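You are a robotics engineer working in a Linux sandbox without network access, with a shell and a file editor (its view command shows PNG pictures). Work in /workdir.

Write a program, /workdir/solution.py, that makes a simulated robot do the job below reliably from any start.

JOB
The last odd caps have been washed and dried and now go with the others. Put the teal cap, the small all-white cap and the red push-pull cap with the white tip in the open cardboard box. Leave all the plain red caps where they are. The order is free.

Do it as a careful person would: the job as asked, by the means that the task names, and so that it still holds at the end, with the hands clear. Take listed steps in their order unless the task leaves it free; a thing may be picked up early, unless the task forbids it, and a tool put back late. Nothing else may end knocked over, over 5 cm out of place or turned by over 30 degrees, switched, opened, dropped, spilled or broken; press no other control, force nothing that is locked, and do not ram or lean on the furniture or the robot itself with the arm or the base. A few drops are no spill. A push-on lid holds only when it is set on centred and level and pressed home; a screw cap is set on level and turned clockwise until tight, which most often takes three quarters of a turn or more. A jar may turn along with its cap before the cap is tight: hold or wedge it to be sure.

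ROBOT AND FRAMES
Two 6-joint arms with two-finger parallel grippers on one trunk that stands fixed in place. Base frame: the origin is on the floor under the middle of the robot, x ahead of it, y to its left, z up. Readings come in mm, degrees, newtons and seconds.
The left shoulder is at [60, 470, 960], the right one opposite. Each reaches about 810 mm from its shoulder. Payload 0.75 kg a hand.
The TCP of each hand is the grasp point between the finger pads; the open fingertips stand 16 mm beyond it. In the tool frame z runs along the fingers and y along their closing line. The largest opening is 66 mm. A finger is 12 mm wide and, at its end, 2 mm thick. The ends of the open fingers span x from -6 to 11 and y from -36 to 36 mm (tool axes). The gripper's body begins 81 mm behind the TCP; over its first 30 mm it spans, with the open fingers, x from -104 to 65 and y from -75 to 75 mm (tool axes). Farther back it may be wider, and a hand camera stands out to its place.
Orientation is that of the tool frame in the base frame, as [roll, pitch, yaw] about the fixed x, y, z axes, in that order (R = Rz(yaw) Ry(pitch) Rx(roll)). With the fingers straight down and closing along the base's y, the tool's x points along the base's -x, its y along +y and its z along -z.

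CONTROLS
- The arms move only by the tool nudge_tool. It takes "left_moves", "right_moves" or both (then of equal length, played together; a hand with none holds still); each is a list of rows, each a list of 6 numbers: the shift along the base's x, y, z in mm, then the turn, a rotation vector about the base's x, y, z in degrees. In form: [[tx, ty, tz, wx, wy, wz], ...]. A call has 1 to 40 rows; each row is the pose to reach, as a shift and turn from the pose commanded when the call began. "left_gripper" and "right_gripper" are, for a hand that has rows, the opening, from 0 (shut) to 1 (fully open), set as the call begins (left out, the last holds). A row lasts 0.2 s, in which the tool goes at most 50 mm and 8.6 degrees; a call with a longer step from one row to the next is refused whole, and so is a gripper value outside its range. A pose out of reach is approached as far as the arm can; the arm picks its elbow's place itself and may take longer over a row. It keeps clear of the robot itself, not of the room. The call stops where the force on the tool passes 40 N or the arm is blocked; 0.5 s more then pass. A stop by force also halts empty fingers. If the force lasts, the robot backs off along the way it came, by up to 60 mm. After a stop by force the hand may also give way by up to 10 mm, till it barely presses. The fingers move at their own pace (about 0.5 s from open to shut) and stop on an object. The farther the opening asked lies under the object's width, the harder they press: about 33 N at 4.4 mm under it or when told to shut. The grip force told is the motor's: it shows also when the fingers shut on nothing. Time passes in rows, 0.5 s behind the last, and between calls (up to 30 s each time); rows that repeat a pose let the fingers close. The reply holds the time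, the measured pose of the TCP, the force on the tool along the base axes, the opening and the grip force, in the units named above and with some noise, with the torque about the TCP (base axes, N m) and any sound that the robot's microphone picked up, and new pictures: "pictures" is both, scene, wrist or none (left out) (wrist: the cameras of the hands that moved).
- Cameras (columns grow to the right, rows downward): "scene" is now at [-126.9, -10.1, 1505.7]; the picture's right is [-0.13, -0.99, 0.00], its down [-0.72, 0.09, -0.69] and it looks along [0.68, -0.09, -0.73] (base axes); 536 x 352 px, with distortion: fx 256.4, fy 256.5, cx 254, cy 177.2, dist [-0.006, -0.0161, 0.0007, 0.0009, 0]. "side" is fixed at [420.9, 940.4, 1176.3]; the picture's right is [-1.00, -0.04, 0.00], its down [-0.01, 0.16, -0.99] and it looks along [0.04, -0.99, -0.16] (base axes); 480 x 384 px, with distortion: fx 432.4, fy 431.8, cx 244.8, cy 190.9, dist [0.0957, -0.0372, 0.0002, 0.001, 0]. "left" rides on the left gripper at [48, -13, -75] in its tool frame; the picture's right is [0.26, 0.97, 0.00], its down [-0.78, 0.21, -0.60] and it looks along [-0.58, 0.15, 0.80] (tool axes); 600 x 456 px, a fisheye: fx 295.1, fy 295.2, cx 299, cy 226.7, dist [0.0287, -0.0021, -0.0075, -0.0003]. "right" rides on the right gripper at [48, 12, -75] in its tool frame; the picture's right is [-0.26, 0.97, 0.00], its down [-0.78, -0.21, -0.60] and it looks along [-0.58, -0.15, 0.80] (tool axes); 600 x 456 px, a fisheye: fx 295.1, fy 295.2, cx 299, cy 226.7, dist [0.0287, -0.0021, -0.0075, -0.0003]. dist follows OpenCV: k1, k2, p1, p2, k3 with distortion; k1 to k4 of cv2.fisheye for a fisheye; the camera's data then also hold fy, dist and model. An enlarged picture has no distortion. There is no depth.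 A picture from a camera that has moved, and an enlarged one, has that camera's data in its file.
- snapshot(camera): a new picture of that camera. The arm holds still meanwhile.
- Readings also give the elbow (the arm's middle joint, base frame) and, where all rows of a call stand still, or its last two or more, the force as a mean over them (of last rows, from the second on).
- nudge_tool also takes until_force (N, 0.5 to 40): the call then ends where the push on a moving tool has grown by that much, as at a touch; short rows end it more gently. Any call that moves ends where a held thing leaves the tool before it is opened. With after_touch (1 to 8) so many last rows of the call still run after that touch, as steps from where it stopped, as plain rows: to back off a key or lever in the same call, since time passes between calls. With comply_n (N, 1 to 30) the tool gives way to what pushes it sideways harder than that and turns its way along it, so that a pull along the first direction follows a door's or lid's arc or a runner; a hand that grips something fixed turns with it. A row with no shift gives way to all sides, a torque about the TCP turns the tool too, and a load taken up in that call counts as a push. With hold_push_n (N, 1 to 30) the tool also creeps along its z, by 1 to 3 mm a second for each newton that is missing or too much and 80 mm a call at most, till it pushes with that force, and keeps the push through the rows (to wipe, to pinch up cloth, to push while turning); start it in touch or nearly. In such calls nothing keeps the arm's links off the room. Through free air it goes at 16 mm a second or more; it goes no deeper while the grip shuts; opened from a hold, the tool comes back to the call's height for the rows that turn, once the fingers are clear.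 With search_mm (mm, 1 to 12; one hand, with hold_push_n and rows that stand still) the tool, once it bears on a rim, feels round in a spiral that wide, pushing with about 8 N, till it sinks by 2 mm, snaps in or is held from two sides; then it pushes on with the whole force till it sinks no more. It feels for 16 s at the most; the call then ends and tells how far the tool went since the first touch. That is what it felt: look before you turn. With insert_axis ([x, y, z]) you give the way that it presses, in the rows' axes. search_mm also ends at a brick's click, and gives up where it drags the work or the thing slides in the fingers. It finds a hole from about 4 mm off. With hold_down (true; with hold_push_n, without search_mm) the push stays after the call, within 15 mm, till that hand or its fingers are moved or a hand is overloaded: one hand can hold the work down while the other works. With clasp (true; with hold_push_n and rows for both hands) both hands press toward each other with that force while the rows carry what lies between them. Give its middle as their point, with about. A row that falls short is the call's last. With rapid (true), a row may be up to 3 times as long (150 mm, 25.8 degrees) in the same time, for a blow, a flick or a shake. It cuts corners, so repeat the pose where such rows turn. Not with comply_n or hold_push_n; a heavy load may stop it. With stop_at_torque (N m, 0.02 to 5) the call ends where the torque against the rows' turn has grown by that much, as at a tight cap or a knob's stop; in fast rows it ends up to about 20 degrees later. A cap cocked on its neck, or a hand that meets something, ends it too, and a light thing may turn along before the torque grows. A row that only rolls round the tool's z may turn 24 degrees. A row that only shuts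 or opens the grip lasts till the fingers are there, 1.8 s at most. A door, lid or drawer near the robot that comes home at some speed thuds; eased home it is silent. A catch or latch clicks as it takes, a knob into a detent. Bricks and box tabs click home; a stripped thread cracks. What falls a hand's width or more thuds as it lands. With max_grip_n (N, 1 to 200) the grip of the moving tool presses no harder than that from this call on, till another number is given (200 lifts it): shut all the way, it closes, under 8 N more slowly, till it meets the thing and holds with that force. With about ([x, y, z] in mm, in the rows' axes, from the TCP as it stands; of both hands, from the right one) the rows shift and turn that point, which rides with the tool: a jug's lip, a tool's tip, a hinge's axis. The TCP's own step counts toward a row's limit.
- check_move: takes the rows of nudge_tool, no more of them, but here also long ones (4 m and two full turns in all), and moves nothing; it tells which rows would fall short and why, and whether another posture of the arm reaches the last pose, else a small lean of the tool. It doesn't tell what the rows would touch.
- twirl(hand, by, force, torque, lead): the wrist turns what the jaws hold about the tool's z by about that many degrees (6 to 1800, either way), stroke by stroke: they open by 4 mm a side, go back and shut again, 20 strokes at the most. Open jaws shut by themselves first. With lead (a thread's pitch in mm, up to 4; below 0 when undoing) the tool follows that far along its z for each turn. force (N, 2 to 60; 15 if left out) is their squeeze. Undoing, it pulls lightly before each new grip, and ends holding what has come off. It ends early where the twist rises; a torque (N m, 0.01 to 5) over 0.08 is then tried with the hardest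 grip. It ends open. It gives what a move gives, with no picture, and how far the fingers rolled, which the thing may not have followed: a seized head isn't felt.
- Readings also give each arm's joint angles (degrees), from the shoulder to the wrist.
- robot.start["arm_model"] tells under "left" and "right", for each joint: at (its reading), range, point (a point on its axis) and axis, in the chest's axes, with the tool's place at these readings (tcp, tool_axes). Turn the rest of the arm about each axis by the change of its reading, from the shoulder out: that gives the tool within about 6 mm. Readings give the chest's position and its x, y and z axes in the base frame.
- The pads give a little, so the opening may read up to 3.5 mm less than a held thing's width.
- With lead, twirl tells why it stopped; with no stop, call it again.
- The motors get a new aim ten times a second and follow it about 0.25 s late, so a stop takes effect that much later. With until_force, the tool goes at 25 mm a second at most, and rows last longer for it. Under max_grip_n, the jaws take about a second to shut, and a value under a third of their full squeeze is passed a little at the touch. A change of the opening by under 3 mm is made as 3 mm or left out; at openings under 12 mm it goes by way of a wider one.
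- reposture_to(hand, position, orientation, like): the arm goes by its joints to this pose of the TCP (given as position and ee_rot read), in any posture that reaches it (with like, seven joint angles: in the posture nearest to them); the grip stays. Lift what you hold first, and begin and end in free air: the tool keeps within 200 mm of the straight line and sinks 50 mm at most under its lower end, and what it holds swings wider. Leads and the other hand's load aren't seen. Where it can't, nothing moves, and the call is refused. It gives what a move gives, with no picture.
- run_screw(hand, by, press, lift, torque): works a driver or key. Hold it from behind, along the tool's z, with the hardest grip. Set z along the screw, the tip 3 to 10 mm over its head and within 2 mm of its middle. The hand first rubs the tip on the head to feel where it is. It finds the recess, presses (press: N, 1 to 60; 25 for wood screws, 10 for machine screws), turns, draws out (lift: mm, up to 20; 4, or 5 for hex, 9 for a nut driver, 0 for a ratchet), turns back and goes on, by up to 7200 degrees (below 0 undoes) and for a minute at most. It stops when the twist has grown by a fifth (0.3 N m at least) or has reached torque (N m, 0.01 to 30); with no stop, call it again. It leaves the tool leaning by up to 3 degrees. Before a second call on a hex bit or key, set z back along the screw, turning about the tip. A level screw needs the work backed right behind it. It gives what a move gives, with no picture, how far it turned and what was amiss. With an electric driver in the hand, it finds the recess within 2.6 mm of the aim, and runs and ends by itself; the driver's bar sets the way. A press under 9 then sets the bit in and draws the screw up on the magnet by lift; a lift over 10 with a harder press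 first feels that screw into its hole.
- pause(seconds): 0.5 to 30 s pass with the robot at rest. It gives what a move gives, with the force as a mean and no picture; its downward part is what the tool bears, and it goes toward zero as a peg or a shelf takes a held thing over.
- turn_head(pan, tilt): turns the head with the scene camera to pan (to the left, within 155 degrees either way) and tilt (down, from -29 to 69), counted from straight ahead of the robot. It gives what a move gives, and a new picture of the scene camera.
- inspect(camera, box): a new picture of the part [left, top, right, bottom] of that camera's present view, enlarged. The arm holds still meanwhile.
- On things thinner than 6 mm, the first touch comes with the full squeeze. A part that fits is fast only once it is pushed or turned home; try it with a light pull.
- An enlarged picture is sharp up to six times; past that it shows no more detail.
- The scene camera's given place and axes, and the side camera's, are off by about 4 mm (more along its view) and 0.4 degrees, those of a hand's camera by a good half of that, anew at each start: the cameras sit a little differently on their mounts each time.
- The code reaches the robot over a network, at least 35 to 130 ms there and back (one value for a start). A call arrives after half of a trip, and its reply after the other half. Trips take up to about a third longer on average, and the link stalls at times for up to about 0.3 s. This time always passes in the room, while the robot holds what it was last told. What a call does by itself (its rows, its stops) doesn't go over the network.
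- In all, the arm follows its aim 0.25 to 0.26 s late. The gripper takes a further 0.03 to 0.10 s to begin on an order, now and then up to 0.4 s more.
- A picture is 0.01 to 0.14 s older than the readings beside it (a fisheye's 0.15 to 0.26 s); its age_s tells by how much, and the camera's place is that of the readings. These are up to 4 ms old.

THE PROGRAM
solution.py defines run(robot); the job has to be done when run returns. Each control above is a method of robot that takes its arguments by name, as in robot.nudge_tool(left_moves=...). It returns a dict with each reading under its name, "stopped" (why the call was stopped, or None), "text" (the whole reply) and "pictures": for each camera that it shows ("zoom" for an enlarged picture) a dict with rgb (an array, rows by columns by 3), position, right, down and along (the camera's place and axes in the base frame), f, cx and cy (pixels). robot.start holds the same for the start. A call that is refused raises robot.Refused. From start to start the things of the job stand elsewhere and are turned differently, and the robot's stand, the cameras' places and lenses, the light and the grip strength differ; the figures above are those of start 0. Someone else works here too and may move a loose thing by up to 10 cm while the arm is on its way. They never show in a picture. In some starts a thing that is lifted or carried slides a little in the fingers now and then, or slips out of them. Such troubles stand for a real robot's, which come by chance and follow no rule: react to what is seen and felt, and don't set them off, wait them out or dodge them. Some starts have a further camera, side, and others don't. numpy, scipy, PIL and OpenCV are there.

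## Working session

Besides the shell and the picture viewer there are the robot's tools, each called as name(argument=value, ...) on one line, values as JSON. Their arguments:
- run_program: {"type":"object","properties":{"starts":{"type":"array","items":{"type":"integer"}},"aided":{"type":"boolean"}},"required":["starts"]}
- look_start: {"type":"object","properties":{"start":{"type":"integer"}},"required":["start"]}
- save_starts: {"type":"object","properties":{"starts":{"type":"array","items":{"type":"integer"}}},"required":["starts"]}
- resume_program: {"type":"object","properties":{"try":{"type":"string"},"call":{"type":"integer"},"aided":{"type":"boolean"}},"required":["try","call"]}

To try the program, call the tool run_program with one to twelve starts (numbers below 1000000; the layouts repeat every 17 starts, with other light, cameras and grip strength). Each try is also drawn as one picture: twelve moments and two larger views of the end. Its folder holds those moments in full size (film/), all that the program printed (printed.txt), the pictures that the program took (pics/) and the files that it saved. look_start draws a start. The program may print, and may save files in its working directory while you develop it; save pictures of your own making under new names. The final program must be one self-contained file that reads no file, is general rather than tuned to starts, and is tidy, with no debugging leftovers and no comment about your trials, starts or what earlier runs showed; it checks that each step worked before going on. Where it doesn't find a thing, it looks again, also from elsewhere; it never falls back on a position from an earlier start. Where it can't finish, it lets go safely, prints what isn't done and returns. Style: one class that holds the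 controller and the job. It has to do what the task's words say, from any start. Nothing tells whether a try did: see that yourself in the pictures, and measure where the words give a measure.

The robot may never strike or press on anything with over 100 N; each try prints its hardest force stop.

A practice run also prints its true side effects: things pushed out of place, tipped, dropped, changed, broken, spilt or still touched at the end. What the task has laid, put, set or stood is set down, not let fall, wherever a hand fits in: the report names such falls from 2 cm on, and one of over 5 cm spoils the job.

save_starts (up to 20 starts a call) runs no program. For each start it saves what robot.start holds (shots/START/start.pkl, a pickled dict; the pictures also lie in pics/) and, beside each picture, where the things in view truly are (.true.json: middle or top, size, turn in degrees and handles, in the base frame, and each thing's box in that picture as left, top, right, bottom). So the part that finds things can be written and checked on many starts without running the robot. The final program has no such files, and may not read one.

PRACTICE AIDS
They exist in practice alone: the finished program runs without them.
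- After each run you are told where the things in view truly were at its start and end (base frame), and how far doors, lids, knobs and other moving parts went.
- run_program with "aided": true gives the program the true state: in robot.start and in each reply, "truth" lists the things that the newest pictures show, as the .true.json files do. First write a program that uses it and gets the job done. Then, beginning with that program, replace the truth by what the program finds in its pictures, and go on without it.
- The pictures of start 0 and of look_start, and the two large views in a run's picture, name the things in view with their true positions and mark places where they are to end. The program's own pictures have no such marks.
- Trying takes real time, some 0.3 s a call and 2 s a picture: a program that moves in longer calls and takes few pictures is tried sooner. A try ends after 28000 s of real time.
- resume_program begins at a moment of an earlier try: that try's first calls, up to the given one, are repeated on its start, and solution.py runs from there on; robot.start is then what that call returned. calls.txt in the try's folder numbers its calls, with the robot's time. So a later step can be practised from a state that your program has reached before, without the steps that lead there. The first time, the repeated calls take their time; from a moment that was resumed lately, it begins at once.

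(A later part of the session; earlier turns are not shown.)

```bash
cd /workdir && cat dev/e5.py && cat dev/base.py && cat dev/show.py dev/mont.py && ls runs shots/0 shots/0/pics
```

```text
import pickle
np.set_printoptions(precision=1,suppress=True,linewidth=170)
def project(pic,P):
    P=np.atleast_2d(P).astype(float)
    M=np.array([pic['right'],pic['down'],pic['along']]); c=(P-pic['position'])@M.T
    if pic.get('model')=='fisheye':
        r=np.hypot(c[:,0],c[:,1]); th=np.arctan2(r,c[:,2]); k=pic['dist']
        td=th*(1+k[0]*th**2+k[1]*th**4+k[2]*th**6+k[3]*th**8)
        xy=c[:,:2]*(td/np.maximum(r,1e-9))[:,None]
    else: xy=c[:,:2]/c[:,2:]
    return xy*[pic['f'],pic.get('fy',pic['f'])]+[pic['cx'],pic['cy']]
K={'brown bottle cap':WHITE,'washed bottle cap':TEAL,'push-pull cap':PUSH_PULL,'dried bottle cap':PLAIN}
class Dev(CapPacker):
    log=[]
    def rec(s,r,tag,**kw):
        pic=list(r['pictures'].values())[0]
        s.log.append(dict(tag=tag,pic=pic,truth=r['truth'],state={k:v for k,v in s.state.items() if k not in('pictures','truth','arm_model')},**kw)); return r
    def campic(s,cam):
        pic=dict(s.robot.start['pictures'][cam])
        if cam in HANDS:
            st=s.robot.start; R0=Rotation.from_euler('xyz',st[cam+'_ee_rot'],degrees=True).as_matrix(); p,R=s.pose_now(cam); D=R@R0.T
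            pic['position']=p+D@(pic['position']-st[cam+'_position'])
            for a in('right','down','along'): pic[a]=D@pic[a]
        return pic
    def zoom(s,cam,P,rad,tag,**kw):
        pic=s.campic(cam); uv=project(pic,P)[0]; half=pic['f']*rad/np.linalg.norm(P-pic['position']); H,W=pic['rgb'].shape[:2]
        hv=half if cam in HANDS else half*.65
        box=np.clip([uv[0]-half,uv[1]-hv,uv[0]+half,uv[1]+hv],0,[W,H,W,H])
        return s.rec(s.robot.inspect(camera=cam,box=box.tolist()),tag,cam=cam,**kw)
    def caps_of(s,truth):
        return [SimpleNamespace(kind=K[t['name']],middle=np.array(t['centre'],float),axis=UP,tilt=t['tilt']) for t in truth if t['name'] in K and t['centre'][2]<760 and 'size' in t and (s.box is None or s.outside_walls(s.base_to_box(np.array(t['centre'])))>0)]
    def survey(s,first=False):
        r=s.rec(s.robot.snapshot(camera='scene'),'scene')
        b=[t for t in r['truth'] if t['name']=='cardboard box'][0]
        s.box=np.r_[b['centre'][:2],720,(b['yaw']%360)-180]
        if first: s.zoom('scene',s.box[:3]+[0,0,150],300,'boxzoom')
        r=s.zoom('scene',s.box[:3]+[-170,-40,10],300,'strip')
        s.caps=s.caps_of(r['truth'])
        if first:
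            for c in s.caps: s.zoom('scene',c.middle,150,'scenecap',kind=c.kind,at=c.middle)
    def inside(s,hand):
        p,R=s.plan_view(hand); s.swing(hand,p,R)
        print('view err',s.pose_now(hand)[0]-p,'F',np.linalg.norm(s.state[hand+'_ft_force']).round(1))
        s.rec(s.robot.snapshot(camera=hand),'inside',cam=hand,box=s.box)
        s.zoom(hand,s.box[:3],200,'insidez',box=s.box)
    def job(s):
        s.taken=np.mgrid[-75:90:10,-140:-3:8].reshape(2,-1).T
        for h in HANDS: s.park(h)
        s.survey(True)
        for attempt in range(6):
            plans=[(s.plan_grasp(c),c) for c in s.caps if c.kind in WANTED]
            plans=[p for p in plans if p[0]]
            if not plans: break
            g,cap=max(plans,key=lambda p:p[0].merit); h=g.hand; R=g.axes
            print('PICK',cap.kind,cap.middle,h,g.info,round(g.room,1))
            hover=s.grasp_point(cap,R)-80*R[:,2]; top=np.r_[hover[:2],s.travel_height()]
            try:
                s.set_opening(h,g.opening); s.swing(h,top,R)
                s.rec(s.robot.snapshot(camera='scene'),'scene_top')
                ok=True
                for back in (80,35,0):
                    p=s.grasp_point(cap,R,6)-back*R[:,2]
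                    s.slide(h,p,R,30 if back==80 else 12,within=2 if back==0 else None)
                    r=s.zoom(h,cap.middle,45 if back else 42,'wrist',kind=cap.kind,at=cap.middle,back=back)
                    print('  back',back,'err',s.pose_now(h)[0]-p,'F',np.linalg.norm(s.state[h+'_ft_force']).round(1),s.state[h+'_joint angles'])
                    now=[c for c in s.caps_of(r['truth']) if c.kind==cap.kind]
                    if not now or np.linalg.norm(now[0].middle-cap.middle)>5:
                        print('  MOVED',now and now[0].middle); ok=False; s.slide(h,hover,R); s.slide(h,top,R); break
                if ok:
                    s.set_opening(h,0); gaps=[s.state[h+'_finger_gap']]
                    s.zoom(h,cap.middle,42,'held',kind=cap.kind,at=cap.middle)
                    p=s.pose_now(h)[0]; s.slide(h,np.r_[p[:2],s.travel_height()],R,25); gaps.append(s.state[h+'_finger_gap']); heard=[s.state.get('heard')]
                    rel=s.plan_release(h); s.swing(h,rel.above,rel.axes,25); gaps.append(s.state[h+'_finger_gap']); heard.append(s.state.get('heard'))
                    print('  above err',s.pose_now(h)[0]-rel.above,'F',np.linalg.norm(s.state[h+'_ft_force']).round(1),rel.info)
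                    s.rec(s.robot.snapshot(camera='scene'),'scene_over')
                    s.slide(h,rel.point,rel.axes,12); gaps.append(s.state[h+'_finger_gap'])
                    print('  rel err',s.pose_now(h)[0]-rel.point,'F',np.linalg.norm(s.state[h+'_ft_force']).round(1),'spot',rel.spot)
                    s.set_opening(h,46); heard.append(s.state.get('heard')); print('  gaps',gaps,heard)
                    s.taken=np.vstack([s.taken,s.base_to_box(rel.spot)[:2]+[[0,0]]])
                    s.slide(h,rel.above,rel.axes); s.set_opening(h,66)
                    s.inside(h)
            except RuntimeError as e:
                print('  STOP',e)
                p,R=s.pose_now(h); s.slide(h,np.r_[p[:2],max(p[2],s.travel_height())],R)
            s.park(h); s.survey()
def run(robot):
    d=Dev(robot)
    try: d.job()
    finally: pickle.dump(d.log,open('log.pkl','wb'))
import numpy as np, pickle
from scipy.spatial.transform import Rotation as Rot
np.set_printoptions(precision=1,suppress=True,linewidth=150)
def tool_R(az,tilt,roll):
    a,t,r=np.radians([az,tilt,roll])
    z=np.array([np.sin(t)*np.cos(a),np.sin(t)*np.sin(a),-np.cos(t)])
    x=np.array([-np.cos(t)*np.cos(a),-np.cos(t)*np.sin(a),-np.sin(t)])
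    y=np.cross(z,x)
    return np.c_[x,y,z]@Rot.from_rotvec([0,0,r]).as_matrix()
class Dev:
    def __init__(s,robot):
        s.r=robot; s.last=robot.start; s.log=[]
        s.cmd={h:s.pose(h) for h in('left','right')}
        s.par={h:np.array([0.,0,0]) for h in('left','right')}
    def pose(s,h):
        return np.array(s.last[h+'_position'],float),Rot.from_euler('xyz',s.last[h+'_ee_rot'],degrees=True).as_matrix()
    def go(s,h,p,par=None,step=30,rstep=6,hold=1,**kw):
        p0,R0=s.cmd[h]; par0=s.par[h]; par=par0 if par is None else np.array(par,float); p=np.array(p,float)
        n=int(np.ceil(max(np.linalg.norm(p-p0)/step,np.abs(par-par0).sum()/rstep,1)))
        poses=[(p0+(p-p0)*k/n,tool_R(*(par0+(par-par0)*k/n))) for k in range(1,n+1)]
        poses+=[poses[-1]]*hold
        while poses:
            ch,poses=poses[:40],poses[40:]
            p0,R0=s.cmd[h]
            rows=[list(map(float,np.r_[q-p0,Rot.from_matrix(R@R0.T).as_rotvec(degrees=True)])) for q,R in ch]
            s.last=s.r.nudge_tool(**{h+'_moves':rows},**kw)
            s.cmd[h]=ch[-1]
            if s.last['stopped']:
                print('STOP',s.last['stopped']); s.cmd[h]=s.pose(h); break
        s.par[h]=par
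        pm,Rm=s.pose(h)
        print(h,'cmd',p,par,'err',pm-p,Rot.from_matrix(Rm@tool_R(*par).T).as_rotvec(degrees=True),'q',s.last[h+'_joint angles'],'F',s.last[h+'_ft_force'],'gap',s.last[h+'_finger_gap'],s.last[h+'_grip_force'],{k:v for k,v in s.last.items() if 'sound' in k})
        return s.last
    def shot(s,cam,box=None,tag=''):
        r=s.r.snapshot(camera=cam) if box is None else s.r.inspect(camera=cam,box=[float(b) for b in box])
        pic=list(r['pictures'].values())[0]
        s.log.append(dict(tag=tag,cam=cam,pic=pic,state={k:v for k,v in s.last.items() if k not in('pictures',)},truth=r.get('truth')))
        return pic
    def save(s): pickle.dump(s.log,open('log.pkl','wb'))
def project(pic,P):
    P=np.atleast_2d(P).astype(float)
    M=np.array([pic['right'],pic['down'],pic['along']]); c=(P-pic['position'])@M.T
    if pic.get('model')=='fisheye':
        r=np.hypot(c[:,0],c[:,1]); th=np.arctan2(r,c[:,2]); k=pic['dist']
        td=th*(1+k[0]*th**2+k[1]*th**4+k[2]*th**6+k[3]*th**8)
        xy=c[:,:2]*(td/np.maximum(r,1e-9))[:,None]
    else:
        xy=c[:,:2]/c[:,2:]
        if 'dist' in pic:
            k1,k2,p1,p2,k3=pic['dist']; x,y=xy.T; r2=x*x+y*y; f=1+k1*r2+k2*r2**2+k3*r2**3
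            xy=np.c_[x*f+2*p1*x*y+p2*(r2+2*x*x),y*f+p1*(r2+2*y*y)+2*p2*x*y]
    return xy*[pic['f'],pic.get('fy',pic['f'])]+[pic['cx'],pic['cy']]
def rays(pic,uv):
    uv=np.atleast_2d(uv).astype(float)
    xy=(uv-[pic['cx'],pic['cy']])/[pic['f'],pic.get('fy',pic['f'])]
    if pic.get('model')=='fisheye':
        td=np.hypot(*xy.T); th=td.copy(); k=pic['dist']
        for _ in range(8): th=td/(1+k[0]*th**2+k[1]*th**4+k[2]*th**6+k[3]*th**8)
        c=np.c_[xy*(np.sin(th)/np.maximum(td,1e-9))[:,None],np.cos(th)]
    else:
        if 'dist' in pic:
            import cv2
            xy=cv2.undistortPoints(xy[:,None],np.eye(3),np.array(pic['dist']))[:,0]
        c=np.c_[xy,np.ones(len(xy))]; c/=np.linalg.norm(c,axis=1)[:,None]
    return c@np.array([pic['right'],pic['down'],pic['along']])
def onplane(pic,uv,z):
    d=rays(pic,uv); o=np.array(pic['position']); return o+d*((z-o[2])/d[:,2])[:,None]
T0=np.array([[0,0,1.],[0,1,0],[-1,0,0]])
L1,L2,L3=305.8,300.,199.7
SH={'left':np.array([60,470,960.]),'right':np.array([60,-470,960.])}
def ik(h,p,R):
    d=p-L3*R[:,2]-SH[h]; psi=np.arctan2(d[1],d[0]); r=np.hypot(d[0],d[1]); D=np.hypot(r,d[2])
    al=np.arctan2(d[2],r)+np.arccos(np.clip((L1**2+D*D-L2**2)/(2*L1*D),-1,1)); be=np.arctan2(d[2]-L1*np.sin(al),r-L1*np.cos(al))
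    F=Rot.from_euler('ZY',[psi,-be]).as_matrix()
    return np.r_[np.degrees([psi,np.pi/2-al,al-be]),Rot.from_matrix(F.T@R@T0.T).as_euler('XYX',degrees=True)]
def fk(h,q):
    psi,sh,el=np.radians(q[:3]); al=np.pi/2-sh; be=al-el
    r=L1*np.cos(al)+L2*np.cos(be); z=L1*np.sin(al)+L2*np.sin(be)
    R=Rot.from_euler('ZY',[psi,-be]).as_matrix()@Rot.from_euler('XYX',q[3:],degrees=True).as_matrix()@T0
    return SH[h]+[r*np.cos(psi),r*np.sin(psi),z]+L3*R[:,2],R
import sys,pickle; sys.path.insert(0,'/workdir/dev')
from mont import mont
tags=sys.argv[1].split(','); cols=int(sys.argv[2]); sc=float(sys.argv[3])
ims=[]
for r in sys.argv[4:]:
    for e in pickle.load(open(r+'/log.pkl','rb')):
        if e['tag'] in tags: ims.append(e['pic']['rgb'])
mont(ims,'/workdir/pics/a.png',cols,sc); print(len(ims))
import sys
from PIL import Image
def mont(ims,out,cols=3,scale=1):
    ims=[Image.open(i) if isinstance(i,str) else (i if isinstance(i,Image.Image) else Image.fromarray(i)) for i in ims]
    if scale!=1: ims=[i.resize((int(i.width*scale),int(i.height*scale)),Image.LANCZOS) for i in ims]
    w=max(i.width for i in ims);h=max(i.height for i in ims)
    W=Image.new('RGB',(w*min(cols,len(ims)),h*((len(ims)+cols-1)//cols)))
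    for k,i in enumerate(ims): W.paste(i,((k%cols)*w,(k//cols)*h))
    W.save(out)
if __name__=='__main__':
    mont(sys.argv[4:],sys.argv[1],int(sys.argv[2]),float(sys.argv[3]))
runs:
002_start0
003_start0
004_start0
005_start0
006_start0
006_start13
006_start4
007_start3
007_start9

shots/0:
pics
start.pkl

shots/0/pics:
000_left.json
000_left.png
000_left.true.json
000_right.json
000_right.png
000_right.true.json
000_scene.json
000_scene.png
000_scene.true.json
000_side.json
000_side.png
000_side.true.json
```

View /workdir/start0/pics/000_scene.png

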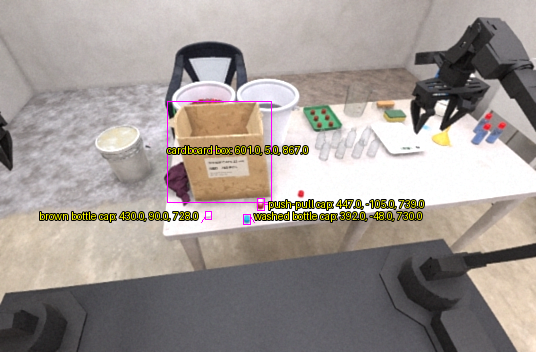

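```bash
cd /workdir && python3 dev/mont.py pics/a.png 4 0.9 $(for i in $(seq 0 15); do echo shots/$i/pics/000_scene.png; done); cat runs/007_start3/printed.txt; cat shots/0/pics/000_scene.true.json | head -c 3000
```

```text
PICK push-pull cap [ 400. -106.  739.] right (0, 25, array([ 55.,  53.,  85., -39.,  33.,  86.])) 29.2
  back 80 err [-1.6 -2.7  1.3] F 7.3 [58.9, 28.5, 0.0, 102.5, -34.1, 40.6, 84.0]
  back 35 err [-1.3  0.  -0.6] F 14.6 [56.7, 35.6, 0.0, 99.7, -36.5, 35.9, 85.0]
  back 0 err [ 0.7 -1.1 -1.4] F 14.4 [55.0, 41.2, 0.0, 96.8, -39.4, 33.3, 86.6]
  above err [-0.3 -2.5 -1.4] F 28.4 (31, 65, 12, 28, 50)
  rel err [ 2.1 -1.1  0.3] F 6.4 spot [566.  55. 920.]
  gaps [26.6, 26.6, 26.6, 26.6] [None, None, 'thud']
view err [-2.9  2.4  3.8] F 13.2
PICK all-white cap [430.  90. 728.] left (-10, 30, array([-53.,  55.,  83.,  48.,  28., -83.])) 23.0
  back 80 err [ 5.4 -3.1  3.7] F 7.4 [57.1, 30.5, 0.0, 101.3, -42.5, 33.9, 80.7]
  back 35 err [-2.4  3.2 -2. ] F 15.0 [55.1, 37.2, 0.0, 99.2, -45.5, 29.8, 82.3]
  back 0 err [-0.7  0.9  1.1] F 16.1 [53.4, 42.8, 0.0, 94.8, -46.9, 27.8, 82.8]
  above err [-1.7 -2.  -2.1] F 13.2 (-50, 50, 15, 37, 50)
  rel err [ 1.4 -0.3 -0.5] F 28.4 spot [606.  85. 920.]
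  gaps [22.6, 22.6, 22.6, 22.6] [None, None, 'thud']
view err [0.3 1.1 2.4] F 23.5
PICK teal cap [384. -29. 730.] left (-60, 25, array([-56.,  62.,  65.,  -3.,  28.,   6.])) 48.2
  back 80 err [-1.6  0.1 -2.2] F 7.4 [56.5, 36.7, 0.0, 87.9, 2.7, 30.5, -5.8]
  back 35 err [-1.5  1.3 -1.6] F 20.3 [56.3, 44.2, 0.0, 82.1, 3.8, 29.3, -6.7]
  back 0 err [0.4 1.1 0.4] F 23.5 [56.3, 50.2, 0.0, 76.8, 3.6, 28.0, -6.6]
  above err [ 2.8 -0.8 -3.2] F 18.0 (-35, 60, 15, 32, 50)
  rel err [ 2.5 -1.4 -6.8] F 37.1 spot [646.  55. 920.]
  gaps [24.1, 24.0, 24.0, 24.0] [None, None, 'thud']
view err [-0.1  2.1  9.9] F 31.8
{"time_s": 0.0, "things": [{"name": "brown bottle cap", "centre": [430.0, 90.0, 728.0], "size": [24.0, 24.0, 16.0], "yaw": -180.0, "tilt": 0, "foot_top_z": [720.0, 736.0], "box": [205, 211, 211, 219]}, {"name": "cardboard box", "centre": [601.0, 5.0, 867.0], "size": [230.0, 331.0, 295.0], "yaw": 180.0, "tilt": 0, "foot_top_z": [720.0, 1015.0], "box": [167, 101, 271, 202]}, {"name": "washed bottle cap", "centre": [392.0, -48.0, 730.0], "size": [26.0, 26.0, 20.0], "yaw": -135.0, "tilt": 0, "foot_top_z": [720.0, 740.0], "box": [243, 214, 250, 224]}, {"name": "push-pull cap", "centre": [447.0, -105.0, 739.0], "size": [28.0, 28.0, 38.0], "yaw": -162.0, "tilt": 0, "foot_top_z": [720.0, 758.0], "box": [257, 198, 264, 210]}]}
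```

View /workdir/pics/a.png

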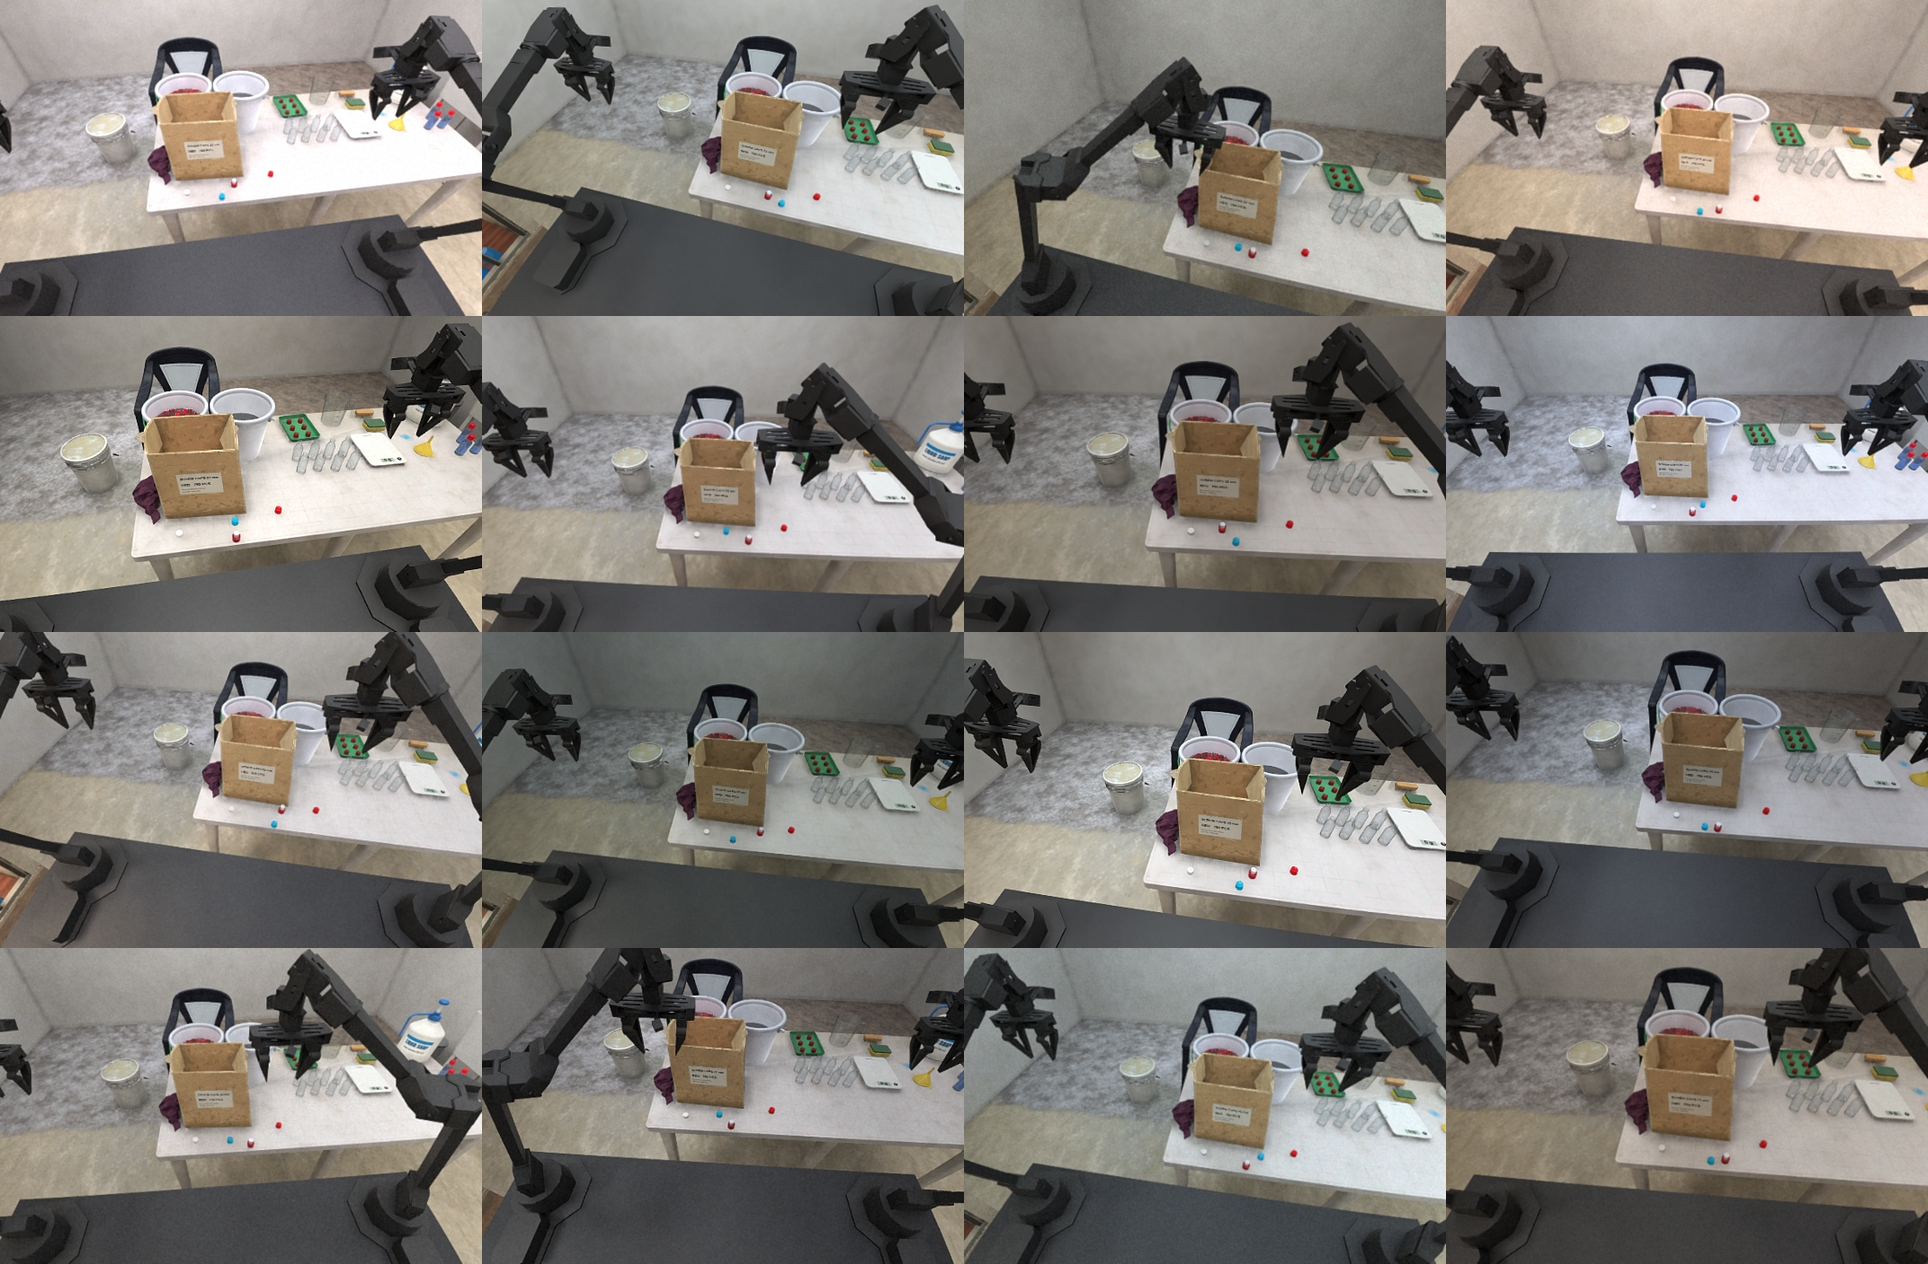

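run_program(starts=[1,2,5,6,7,8,10,11,12,14,15,16], aided=true)

```text
start 1: the program ran to its end; ended at 174 s after 103 calls; force stops 0; side effects: none; picture: runs/008_start1/film.png
truly, at the start (base frame, mm): brown bottle cap middle [380.0, 90.0, 728.0], turned 180.0 degrees; cardboard box middle [551.0, 5.0, 867.0], turned 180.0 degrees; washed bottle cap middle [362.0, -133.0, 730.0], turned -175.0 degrees; push-pull cap middle [383.0, -77.0, 739.0], turned 64.0 degrees; back box flap middle [564.0, -105.0, 962.0], turned to -0.0 degrees (shut 75.0, open 170.0); marked box flap middle [474.0, 19.0, 955.0], turned to -0.0 degrees (shut 75.0, open 170.0)
truly, at the end (base frame, mm): brown bottle cap middle [579.0, 23.0, 732.0], turned -116.0 degrees; cardboard box middle [551.0, 5.0, 867.0], turned 180.0 degrees; washed bottle cap middle [638.0, 33.0, 736.0], turned 174.0 degrees; push-pull cap middle [642.0, 113.0, 738.0], turned -2.0 degrees
truly, parts that move: back box flap turns from 75 (shut) to 170 (open) degrees: -0 at the start, -0 to -0 on the way, -0 at the end; marked box flap turns from 75 (shut) to 170 (open) degrees: -0 at the start, -0 to -0 on the way, -0 at the end; front box flap turns from 75 (shut) to 170 (open) degrees: -0 at the start, -0 to -0 on the way, -0 at the end; outer box flap turns from 250 (shut) to 0 (open) degrees: -0 at the start, -0 to -0 on the way, -0 at the end; green bucket handle turns from 0 (shut) to 256 (open) degrees: -0 at the start, -0 to -0 on the way, -0 at the end
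PICK all-white cap [380.  90. 728.] left (10, 30, array([ -61.,   55.,   82.,   45.,   42., -105.])) 22.6
  back 80 err [1.4 1.5 2. ] F 6.0 [66.0, 32.7, 0.0, 97.3, -39.9, 49.7, 102.7]
  back 35 err [-1.6  0.3  0.9] F 13.3 [63.5, 38.4, 0.0, 96.1, -42.8, 44.7, 104.3]
  back 0 err [-0.1 -0.5 -0.6] F 15.2 [61.3, 43.6, 0.0, 93.6, -45.2, 41.7, 105.5]
  above err [-0.9  3.2  1.1] F 21.5 (-12, 45, 15, 46, 50)
  rel err [ 0.4 -1.9  1.2] F 5.3 spot [516.  60. 920.]
  gaps [0.0, 0.0, 0.0, 0.0] [None, None, None]
view err [-0.1  1.6  5.5] F 18.9
PICK all-white cap [401. 178. 728.] left (-100, 25, array([-30.,  49.,  94., -42.,  36., 104.])) 19.2
  back 80 err [-3.3  1.9  0.6] F 5.7 [25.6, 25.2, 0.0, 108.8, 35.4, 44.7, -100.4]
  back 35 err [ 1.1 -1.1  0.4] F 11.4 [28.3, 32.2, 0.0, 106.4, 38.5, 39.9, -101.5]
  back 0 err [ 0.   0.6 -0.8] F 10.8 [30.1, 37.3, 0.0, 105.2, 42.1, 36.1, -104.3]
  above err [ 1.1  0.8 -2.8] F 22.8 (-67, 45, 16, 41, 50)
  rel err [ 1.   0.5 -0.8] F 23.5 spot [556.  90. 920.]
  gaps [22.4, 22.4, 22.4, 22.4] [None, None, 'thud']
view err [-1.3  0.6  5.5] F 27.5
PICK teal cap [ 362. -133.  730.] right (10, 30, array([ 58.,  46., 102., -66.,  24., 108.])) 21.8
  back 80 err [-0.9 -0.5  0.7] F 7.9 [62.9, 20.7, 0.0, 120.3, -52.5, 30.6, 97.1]
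  back 35 err [-1.  -1.6 -1.8] F 13.0 [59.9, 28.7, 0.0, 117.4, -60.8, 26.0, 103.8]
  back 0 err [ 1.  -0.8 -1.4] F 10.8 [57.6, 35.0, 0.0, 113.6, -65.9, 23.9, 107.5]
  above err [  0.4  -1.5 -11.1] F 26.4 (59, 75, 13, 30, 50)
  rel err [-0.1 -0.3  3.2] F 5.8 spot [596.  55. 920.]
  gaps [24.1, 24.1, 24.1, 24.1] [None, None, 'thud']
view err [ 1.8  0.8 -5.5] F 9.4
PICK push-pull cap [383. -77. 739.] right (0, 35, array([ 62.,  55.,  85., -58.,  37., 109.])) 23.8
  back 80 err [ 0.3 -1.6  0.8] F 6.8 [68.1, 31.8, 0.0, 102.8, -51.6, 43.5, 106.7]
  back 35 err [-1.4 -1.3 -2.2] F 14.9 [65.0, 38.5, 0.0, 99.8, -55.1, 39.6, 107.9]
  back 0 err [ 0.9 -0.4 -1.6] F 16.3 [62.3, 43.7, 0.0, 96.5, -58.0, 36.8, 109.4]
  above err [ 0.8  0.5 -3. ] F 5.5 (46, 55, 15, 34, 34)
  rel err [-0.2 -0.3 -8.6] F 32.5 spot [541.  35. 920.]
  gaps [26.9, 26.9, 26.9, 26.9] [None, None, 'thud']
view err [-0.5 -1.2  9.5] F 33.6

start 2: the program ran to its end; ended at 187 s after 112 calls; force stops 0; side effects: none; picture: runs/008_start2/film.png
truly, at the start (base frame, mm): brown bottle cap middle [380.0, 90.0, 728.0], turned -180.0 degrees; cardboard box middle [551.0, 5.0, 867.0], turned 180.0 degrees; washed bottle cap middle [394.0, -29.0, 730.0], turned -80.0 degrees; push-pull cap middle [379.0, -80.0, 739.0], turned 73.0 degrees; marked box flap middle [474.0, 19.0, 955.0], turned to -0.0 degrees (shut 75.0, open 170.0); front box flap middle [566.0, 140.0, 962.0], turned to -0.0 degrees (shut 75.0, open 170.0)
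truly, at the end (base frame, mm): brown bottle cap middle [555.0, 55.0, 732.0], turned 173.0 degrees; cardboard box middle [554.0, 6.0, 867.0], turned -179.0 degrees; washed bottle cap middle [574.0, 85.0, 734.0], turned -103.0 degrees; push-pull cap middle [430.0, -110.0, 739.0], turned 78.0 degrees
truly, parts that move: marked box flap turns from 75 (shut) to 170 (open) degrees: -0 at the start, -0 to -0 on the way, -0 at the end; front box flap turns from 75 (shut) to 170 (open) degrees: -0 at the start, -0 to -0 on the way, -0 at the end; back box flap turns from 75 (shut) to 170 (open) degrees: -0 at the start, -0 to -0 on the way, -0 at the end; outer box flap turns from 250 (shut) to 0 (open) degrees: -0 at the start, -0 to -0 on the way, -0 at the end; green bucket handle turns from 0 (shut) to 256 (open) degrees: -0 at the start, -0 to -0 on the way, -0 at the end
0.,   35., -100.])) 23.4
  back 80 err [ 1.2  2.4 -0.1] F 6.4 [64.9, 29.4, 0.0, 104.1, -43.8, 41.4, 97.1]
  back 35 err [-1.3  1.2 -2.2] F 14.9 [62.5, 36.3, 0.0, 101.3, -47.0, 37.5, 99.1]
  back 0 err [-1.2  0.6  0.6] F 11.6 [60.5, 41.2, 0.0, 98.5, -49.4, 35.1, 100.4]
  above err [-0.1  0.3 -2. ] F 25.0 (-12, 45, 15, 46, 50)
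  rel err [ 1.4  0.1 -0.8] F 25.9 spot [516.  60. 920.]
  gaps [22.8, 22.8, 22.8, 22.8] [None, None, 'thud']
view err [-1.8 -0.6 -1.7] F 35.8
PICK push-pull cap [379. -80. 739.] right (20, 35, array([ 59.,  51.,  94., -75.,  22., 107.])) 19.0
  back 80 err [-0.3 -2.2 -1.2] F 5.2 [63.8, 25.5, 0.0, 115.7, -64.3, 26.5, 100.0]
  back 35 err [-1.3 -2.1 -0.9] F 14.2 [61.4, 33.3, 0.0, 110.7, -69.8, 24.3, 103.9]
  back 0 err [ 0.2  1.4 -0.7] F 7.0 [59.2, 39.5, 0.0, 105.8, -74.4, 21.8, 107.3]
  MOVED [394. -80. 739.]
PICK teal cap [394. -29. 730.] left (-40, 40, array([-61.,  61.,  75.,  66.,  14., -81.])) 17.7
  back 80 err [-2.7 -2.1  0.9] F 4.9 [63.4, 34.1, 0.0, 102.2, -69.6, 15.2, 86.7]
  back 35 err [ 0.7  2.6 -2.8] F 14.8 [61.5, 42.6, 0.0, 94.4, -69.8, 14.5, 85.8]
  back 0 err [-1.2  0.3 -1.1] F 17.4 [60.8, 49.0, 0.0, 87.1, -66.2, 14.4, 81.7]
  above err [1.4 1.3 4.7] F 18.8 (-67, 45, 16, 41, 50)
  rel err [-0.3  0.3 -3. ] F 28.9 spot [556.  90. 920.]
  gaps [23.8, 23.8, 23.8, 23.8] [None, None, 'thud']
view err [-2.6 -1.   1.7] F 21.4
PICK push-pull cap [394. -80. 739.] right (-10, 40, array([ 64.,  59.,  80., -59.,  46., 118.])) 25.0
  back 80 err [-2.1 -0.4 -1.3] F 5.2 [70.5, 37.4, 0.0, 96.0, -52.9, 53.0, 116.3]
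  back 35 err [-0.5 -1.3  1.1] F 16.2 [66.6, 42.6, 0.0, 93.6, -55.7, 49.4, 116.5]
  back 0 err [-0.6 -0.3  0.1] F 18.0 [63.8, 47.0, 0.0, 91.4, -58.8, 46.1, 118.4]
  MOVED [403. -90. 739.]
PICK push-pull cap [403. -90. 739.] right (-10, 45, array([ 64.,  59.,  82., -67.,  48., 125.])) 17.2
  back 80 err [-2.6 -0.7  1.1] F 11.3 [71.4, 37.9, 0.0, 98.8, -60.0, 53.9, 123.4]
  back 35 err [ 1.9 -0.5  0.3] F 16.1 [66.8, 43.7, 0.0, 95.3, -63.0, 50.6, 123.5]
  back 0 err [-0.3  0.3  1.1] F 19.7 [64.0, 47.7, 0.0, 93.2, -66.7, 47.8, 125.2]
  MOVED [ 416. -101.  739.]
PICK push-pull cap [ 416. -101.  739.] right (0, 45, array([ 60.,  56.,  89., -80.,  39., 128.])) 10.6
  back 80 err [-3.1 -4.8 -1.4] F 5.3 [67.7, 33.1, 0.0, 110.0, -72.1, 43.5, 125.7]
  back 35 err [ 0.2 -1.2 -1.8] F 15.1 [63.3, 39.9, 0.0, 104.5, -75.6, 40.5, 126.2]
  back 0 err [-1.2  0.1  0. ] F 15.3 [60.6, 44.7, 0.0, 100.8, -79.2, 38.7, 127.8]
  MOVED [ 430. -110.  739.]

start 5: the program ran to its end; ended at 128 s after 79 calls; force stops 0; side effects: none; picture: runs/008_start5/film.png
truly, at the start (base frame, mm): brown bottle cap middle [430.0, 90.0, 728.0], turned 180.0 degrees; cardboard box middle [601.0, 5.0, 867.0], turned 180.0 degrees; washed bottle cap middle [453.0, -29.0, 730.0], turned -112.0 degrees; push-pull cap middle [412.0, -117.0, 739.0], turned -38.0 degrees; marked box flap middle [524.0, 19.0, 955.0], turned to -0.0 degrees (shut 75.0, open 170.0); back box flap middle [614.0, -105.0, 962.0], turned to -0.0 degrees (shut 75.0, open 170.0)
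truly, at the end (base frame, mm): brown bottle cap middle [631.0, 47.0, 732.0], turned -24.0 degrees; cardboard box middle [601.0, 5.0, 867.0], turned 180.0 degrees; washed bottle cap middle [516.0, -64.0, 734.0], turned 17.0 degrees; push-pull cap middle [599.0, 55.0, 738.0], turned -41.0 degrees
truly, parts that move: marked box flap turns from 75 (shut) to 170 (open) degrees: -0 at the start, -0 to -0 on the way, -0 at the end; back box flap turns from 75 (shut) to 170 (open) degrees: -0 at the start, -0 to -0 on the way, -0 at the end; front box flap turns from 75 (shut) to 170 (open) degrees: -0 at the start, -0 to -0 on the way, -0 at the end; outer box flap turns from 250 (shut) to 0 (open) degrees: -0 at the start, -0 to -0 on the way, -0 at the end; green bucket handle turns from 0 (shut) to 256 (open) degrees: -0 at the start, -0 to -0 on the way, -0 at the end
PICK all-white cap [430.  90. 728.] left (-10, 30, array([-53.,  55.,  83.,  48.,  28., -83.])) 23.0
  back 80 err [0.3 0.6 1.2] F 7.2 [57.2, 29.9, 0.0, 102.9, -42.8, 32.9, 81.1]
  back 35 err [-2.1  0.4 -1.7] F 14.9 [55.3, 37.5, 0.0, 98.6, -45.2, 30.2, 82.3]
  back 0 err [0.2 1.7 0. ] F 15.8 [53.3, 42.9, 0.0, 94.9, -47.7, 27.5, 83.6]
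  above err [-1.4  1.3 -1.5] F 15.4 (-9, 55, 14, 42, 50)
  rel err [ 1.4 -0.6  2. ] F 8.7 spot [566.  55. 920.]
  gaps [22.6, 22.6, 22.6, 22.6] [None, None, 'thud']
view err [0.6 1.1 4.1] F 30.0
PICK push-pull cap [ 412. -117.  739.] right (50, 20, array([ 44.,  50.,  89.,   5.,  21., -10.])) 17.4
  back 80 err [-3.2  4.2  2.3] F 7.0 [44.4, 24.5, 0.0, 107.3, 5.0, 28.1, -10.7]
  back 35 err [-2.8 -4.1 -3.2] F 14.2 [43.9, 32.2, 0.0, 105.2, 5.9, 23.0, -11.2]
  back 0 err [-0.1 -0.4  0.3] F 15.1 [44.1, 38.4, 0.0, 100.6, 6.4, 21.4, -11.8]
  above err [-3.9  2.3 -6.3] F 28.4 (43, 75, 13, 23, 50)
  rel err [0.7 0.2 1.3] F 11.2 spot [616.  55. 920.]
  gaps [26.5, 26.5, 26.5, 26.5] [None, None, 'thud']
view err [1.  2.3 1.3] F 22.1
PICK teal cap [453. -29. 730.] right (10, 40, array([ 58.,  63.,  69., -60.,  33.,  96.])) 17.9
  back 80 err [4.  0.1 2.7] F 7.6 [62.5, 38.9, 0.0, 92.4, -59.7, 36.9, 97.7]
  back 35 err [-3.5 -1.7 -2.3] F 17.4 [60.2, 45.9, 0.0, 87.2, -60.3, 34.7, 98.1]
  back 0 err [ 0.8 -1.1 -0.6] F 19.4 [57.8, 51.7, 0.0, 80.9, -60.3, 33.4, 96.0]
  above err [-2.5 -2.5 -1.9] F 25.1 (29, 60, 12, 26, 26)
  rel err [2.7 1.9 2.5] F 5.6 spot [576.  30. 920.]
  gaps [23.7, 23.7, 23.7, 23.7] [None, None, 'thud']
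view err [-1.3  1.1  9.9] F 30.5

start 6: the program ran to its end; ended at 171 s after 103 calls; force stops 0; side effects: none; picture: runs/008_start6/film.png
truly, at the start (base frame, mm): brown bottle cap middle [430.0, 40.0, 728.0], turned 180.0 degrees; cardboard box middle [601.0, -45.0, 867.0], turned 180.0 degrees; washed bottle cap middle [395.0, -118.0, 730.0], turned 139.0 degrees; push-pull cap middle [447.0, -72.0, 739.0], turned 68.0 degrees; marked box flap middle [524.0, -31.0, 955.0], turned to -0.0 degrees (shut 75.0, open 170.0); back box flap middle [614.0, -155.0, 962.0], turned to -0.0 degrees (shut 75.0, open 170.0)
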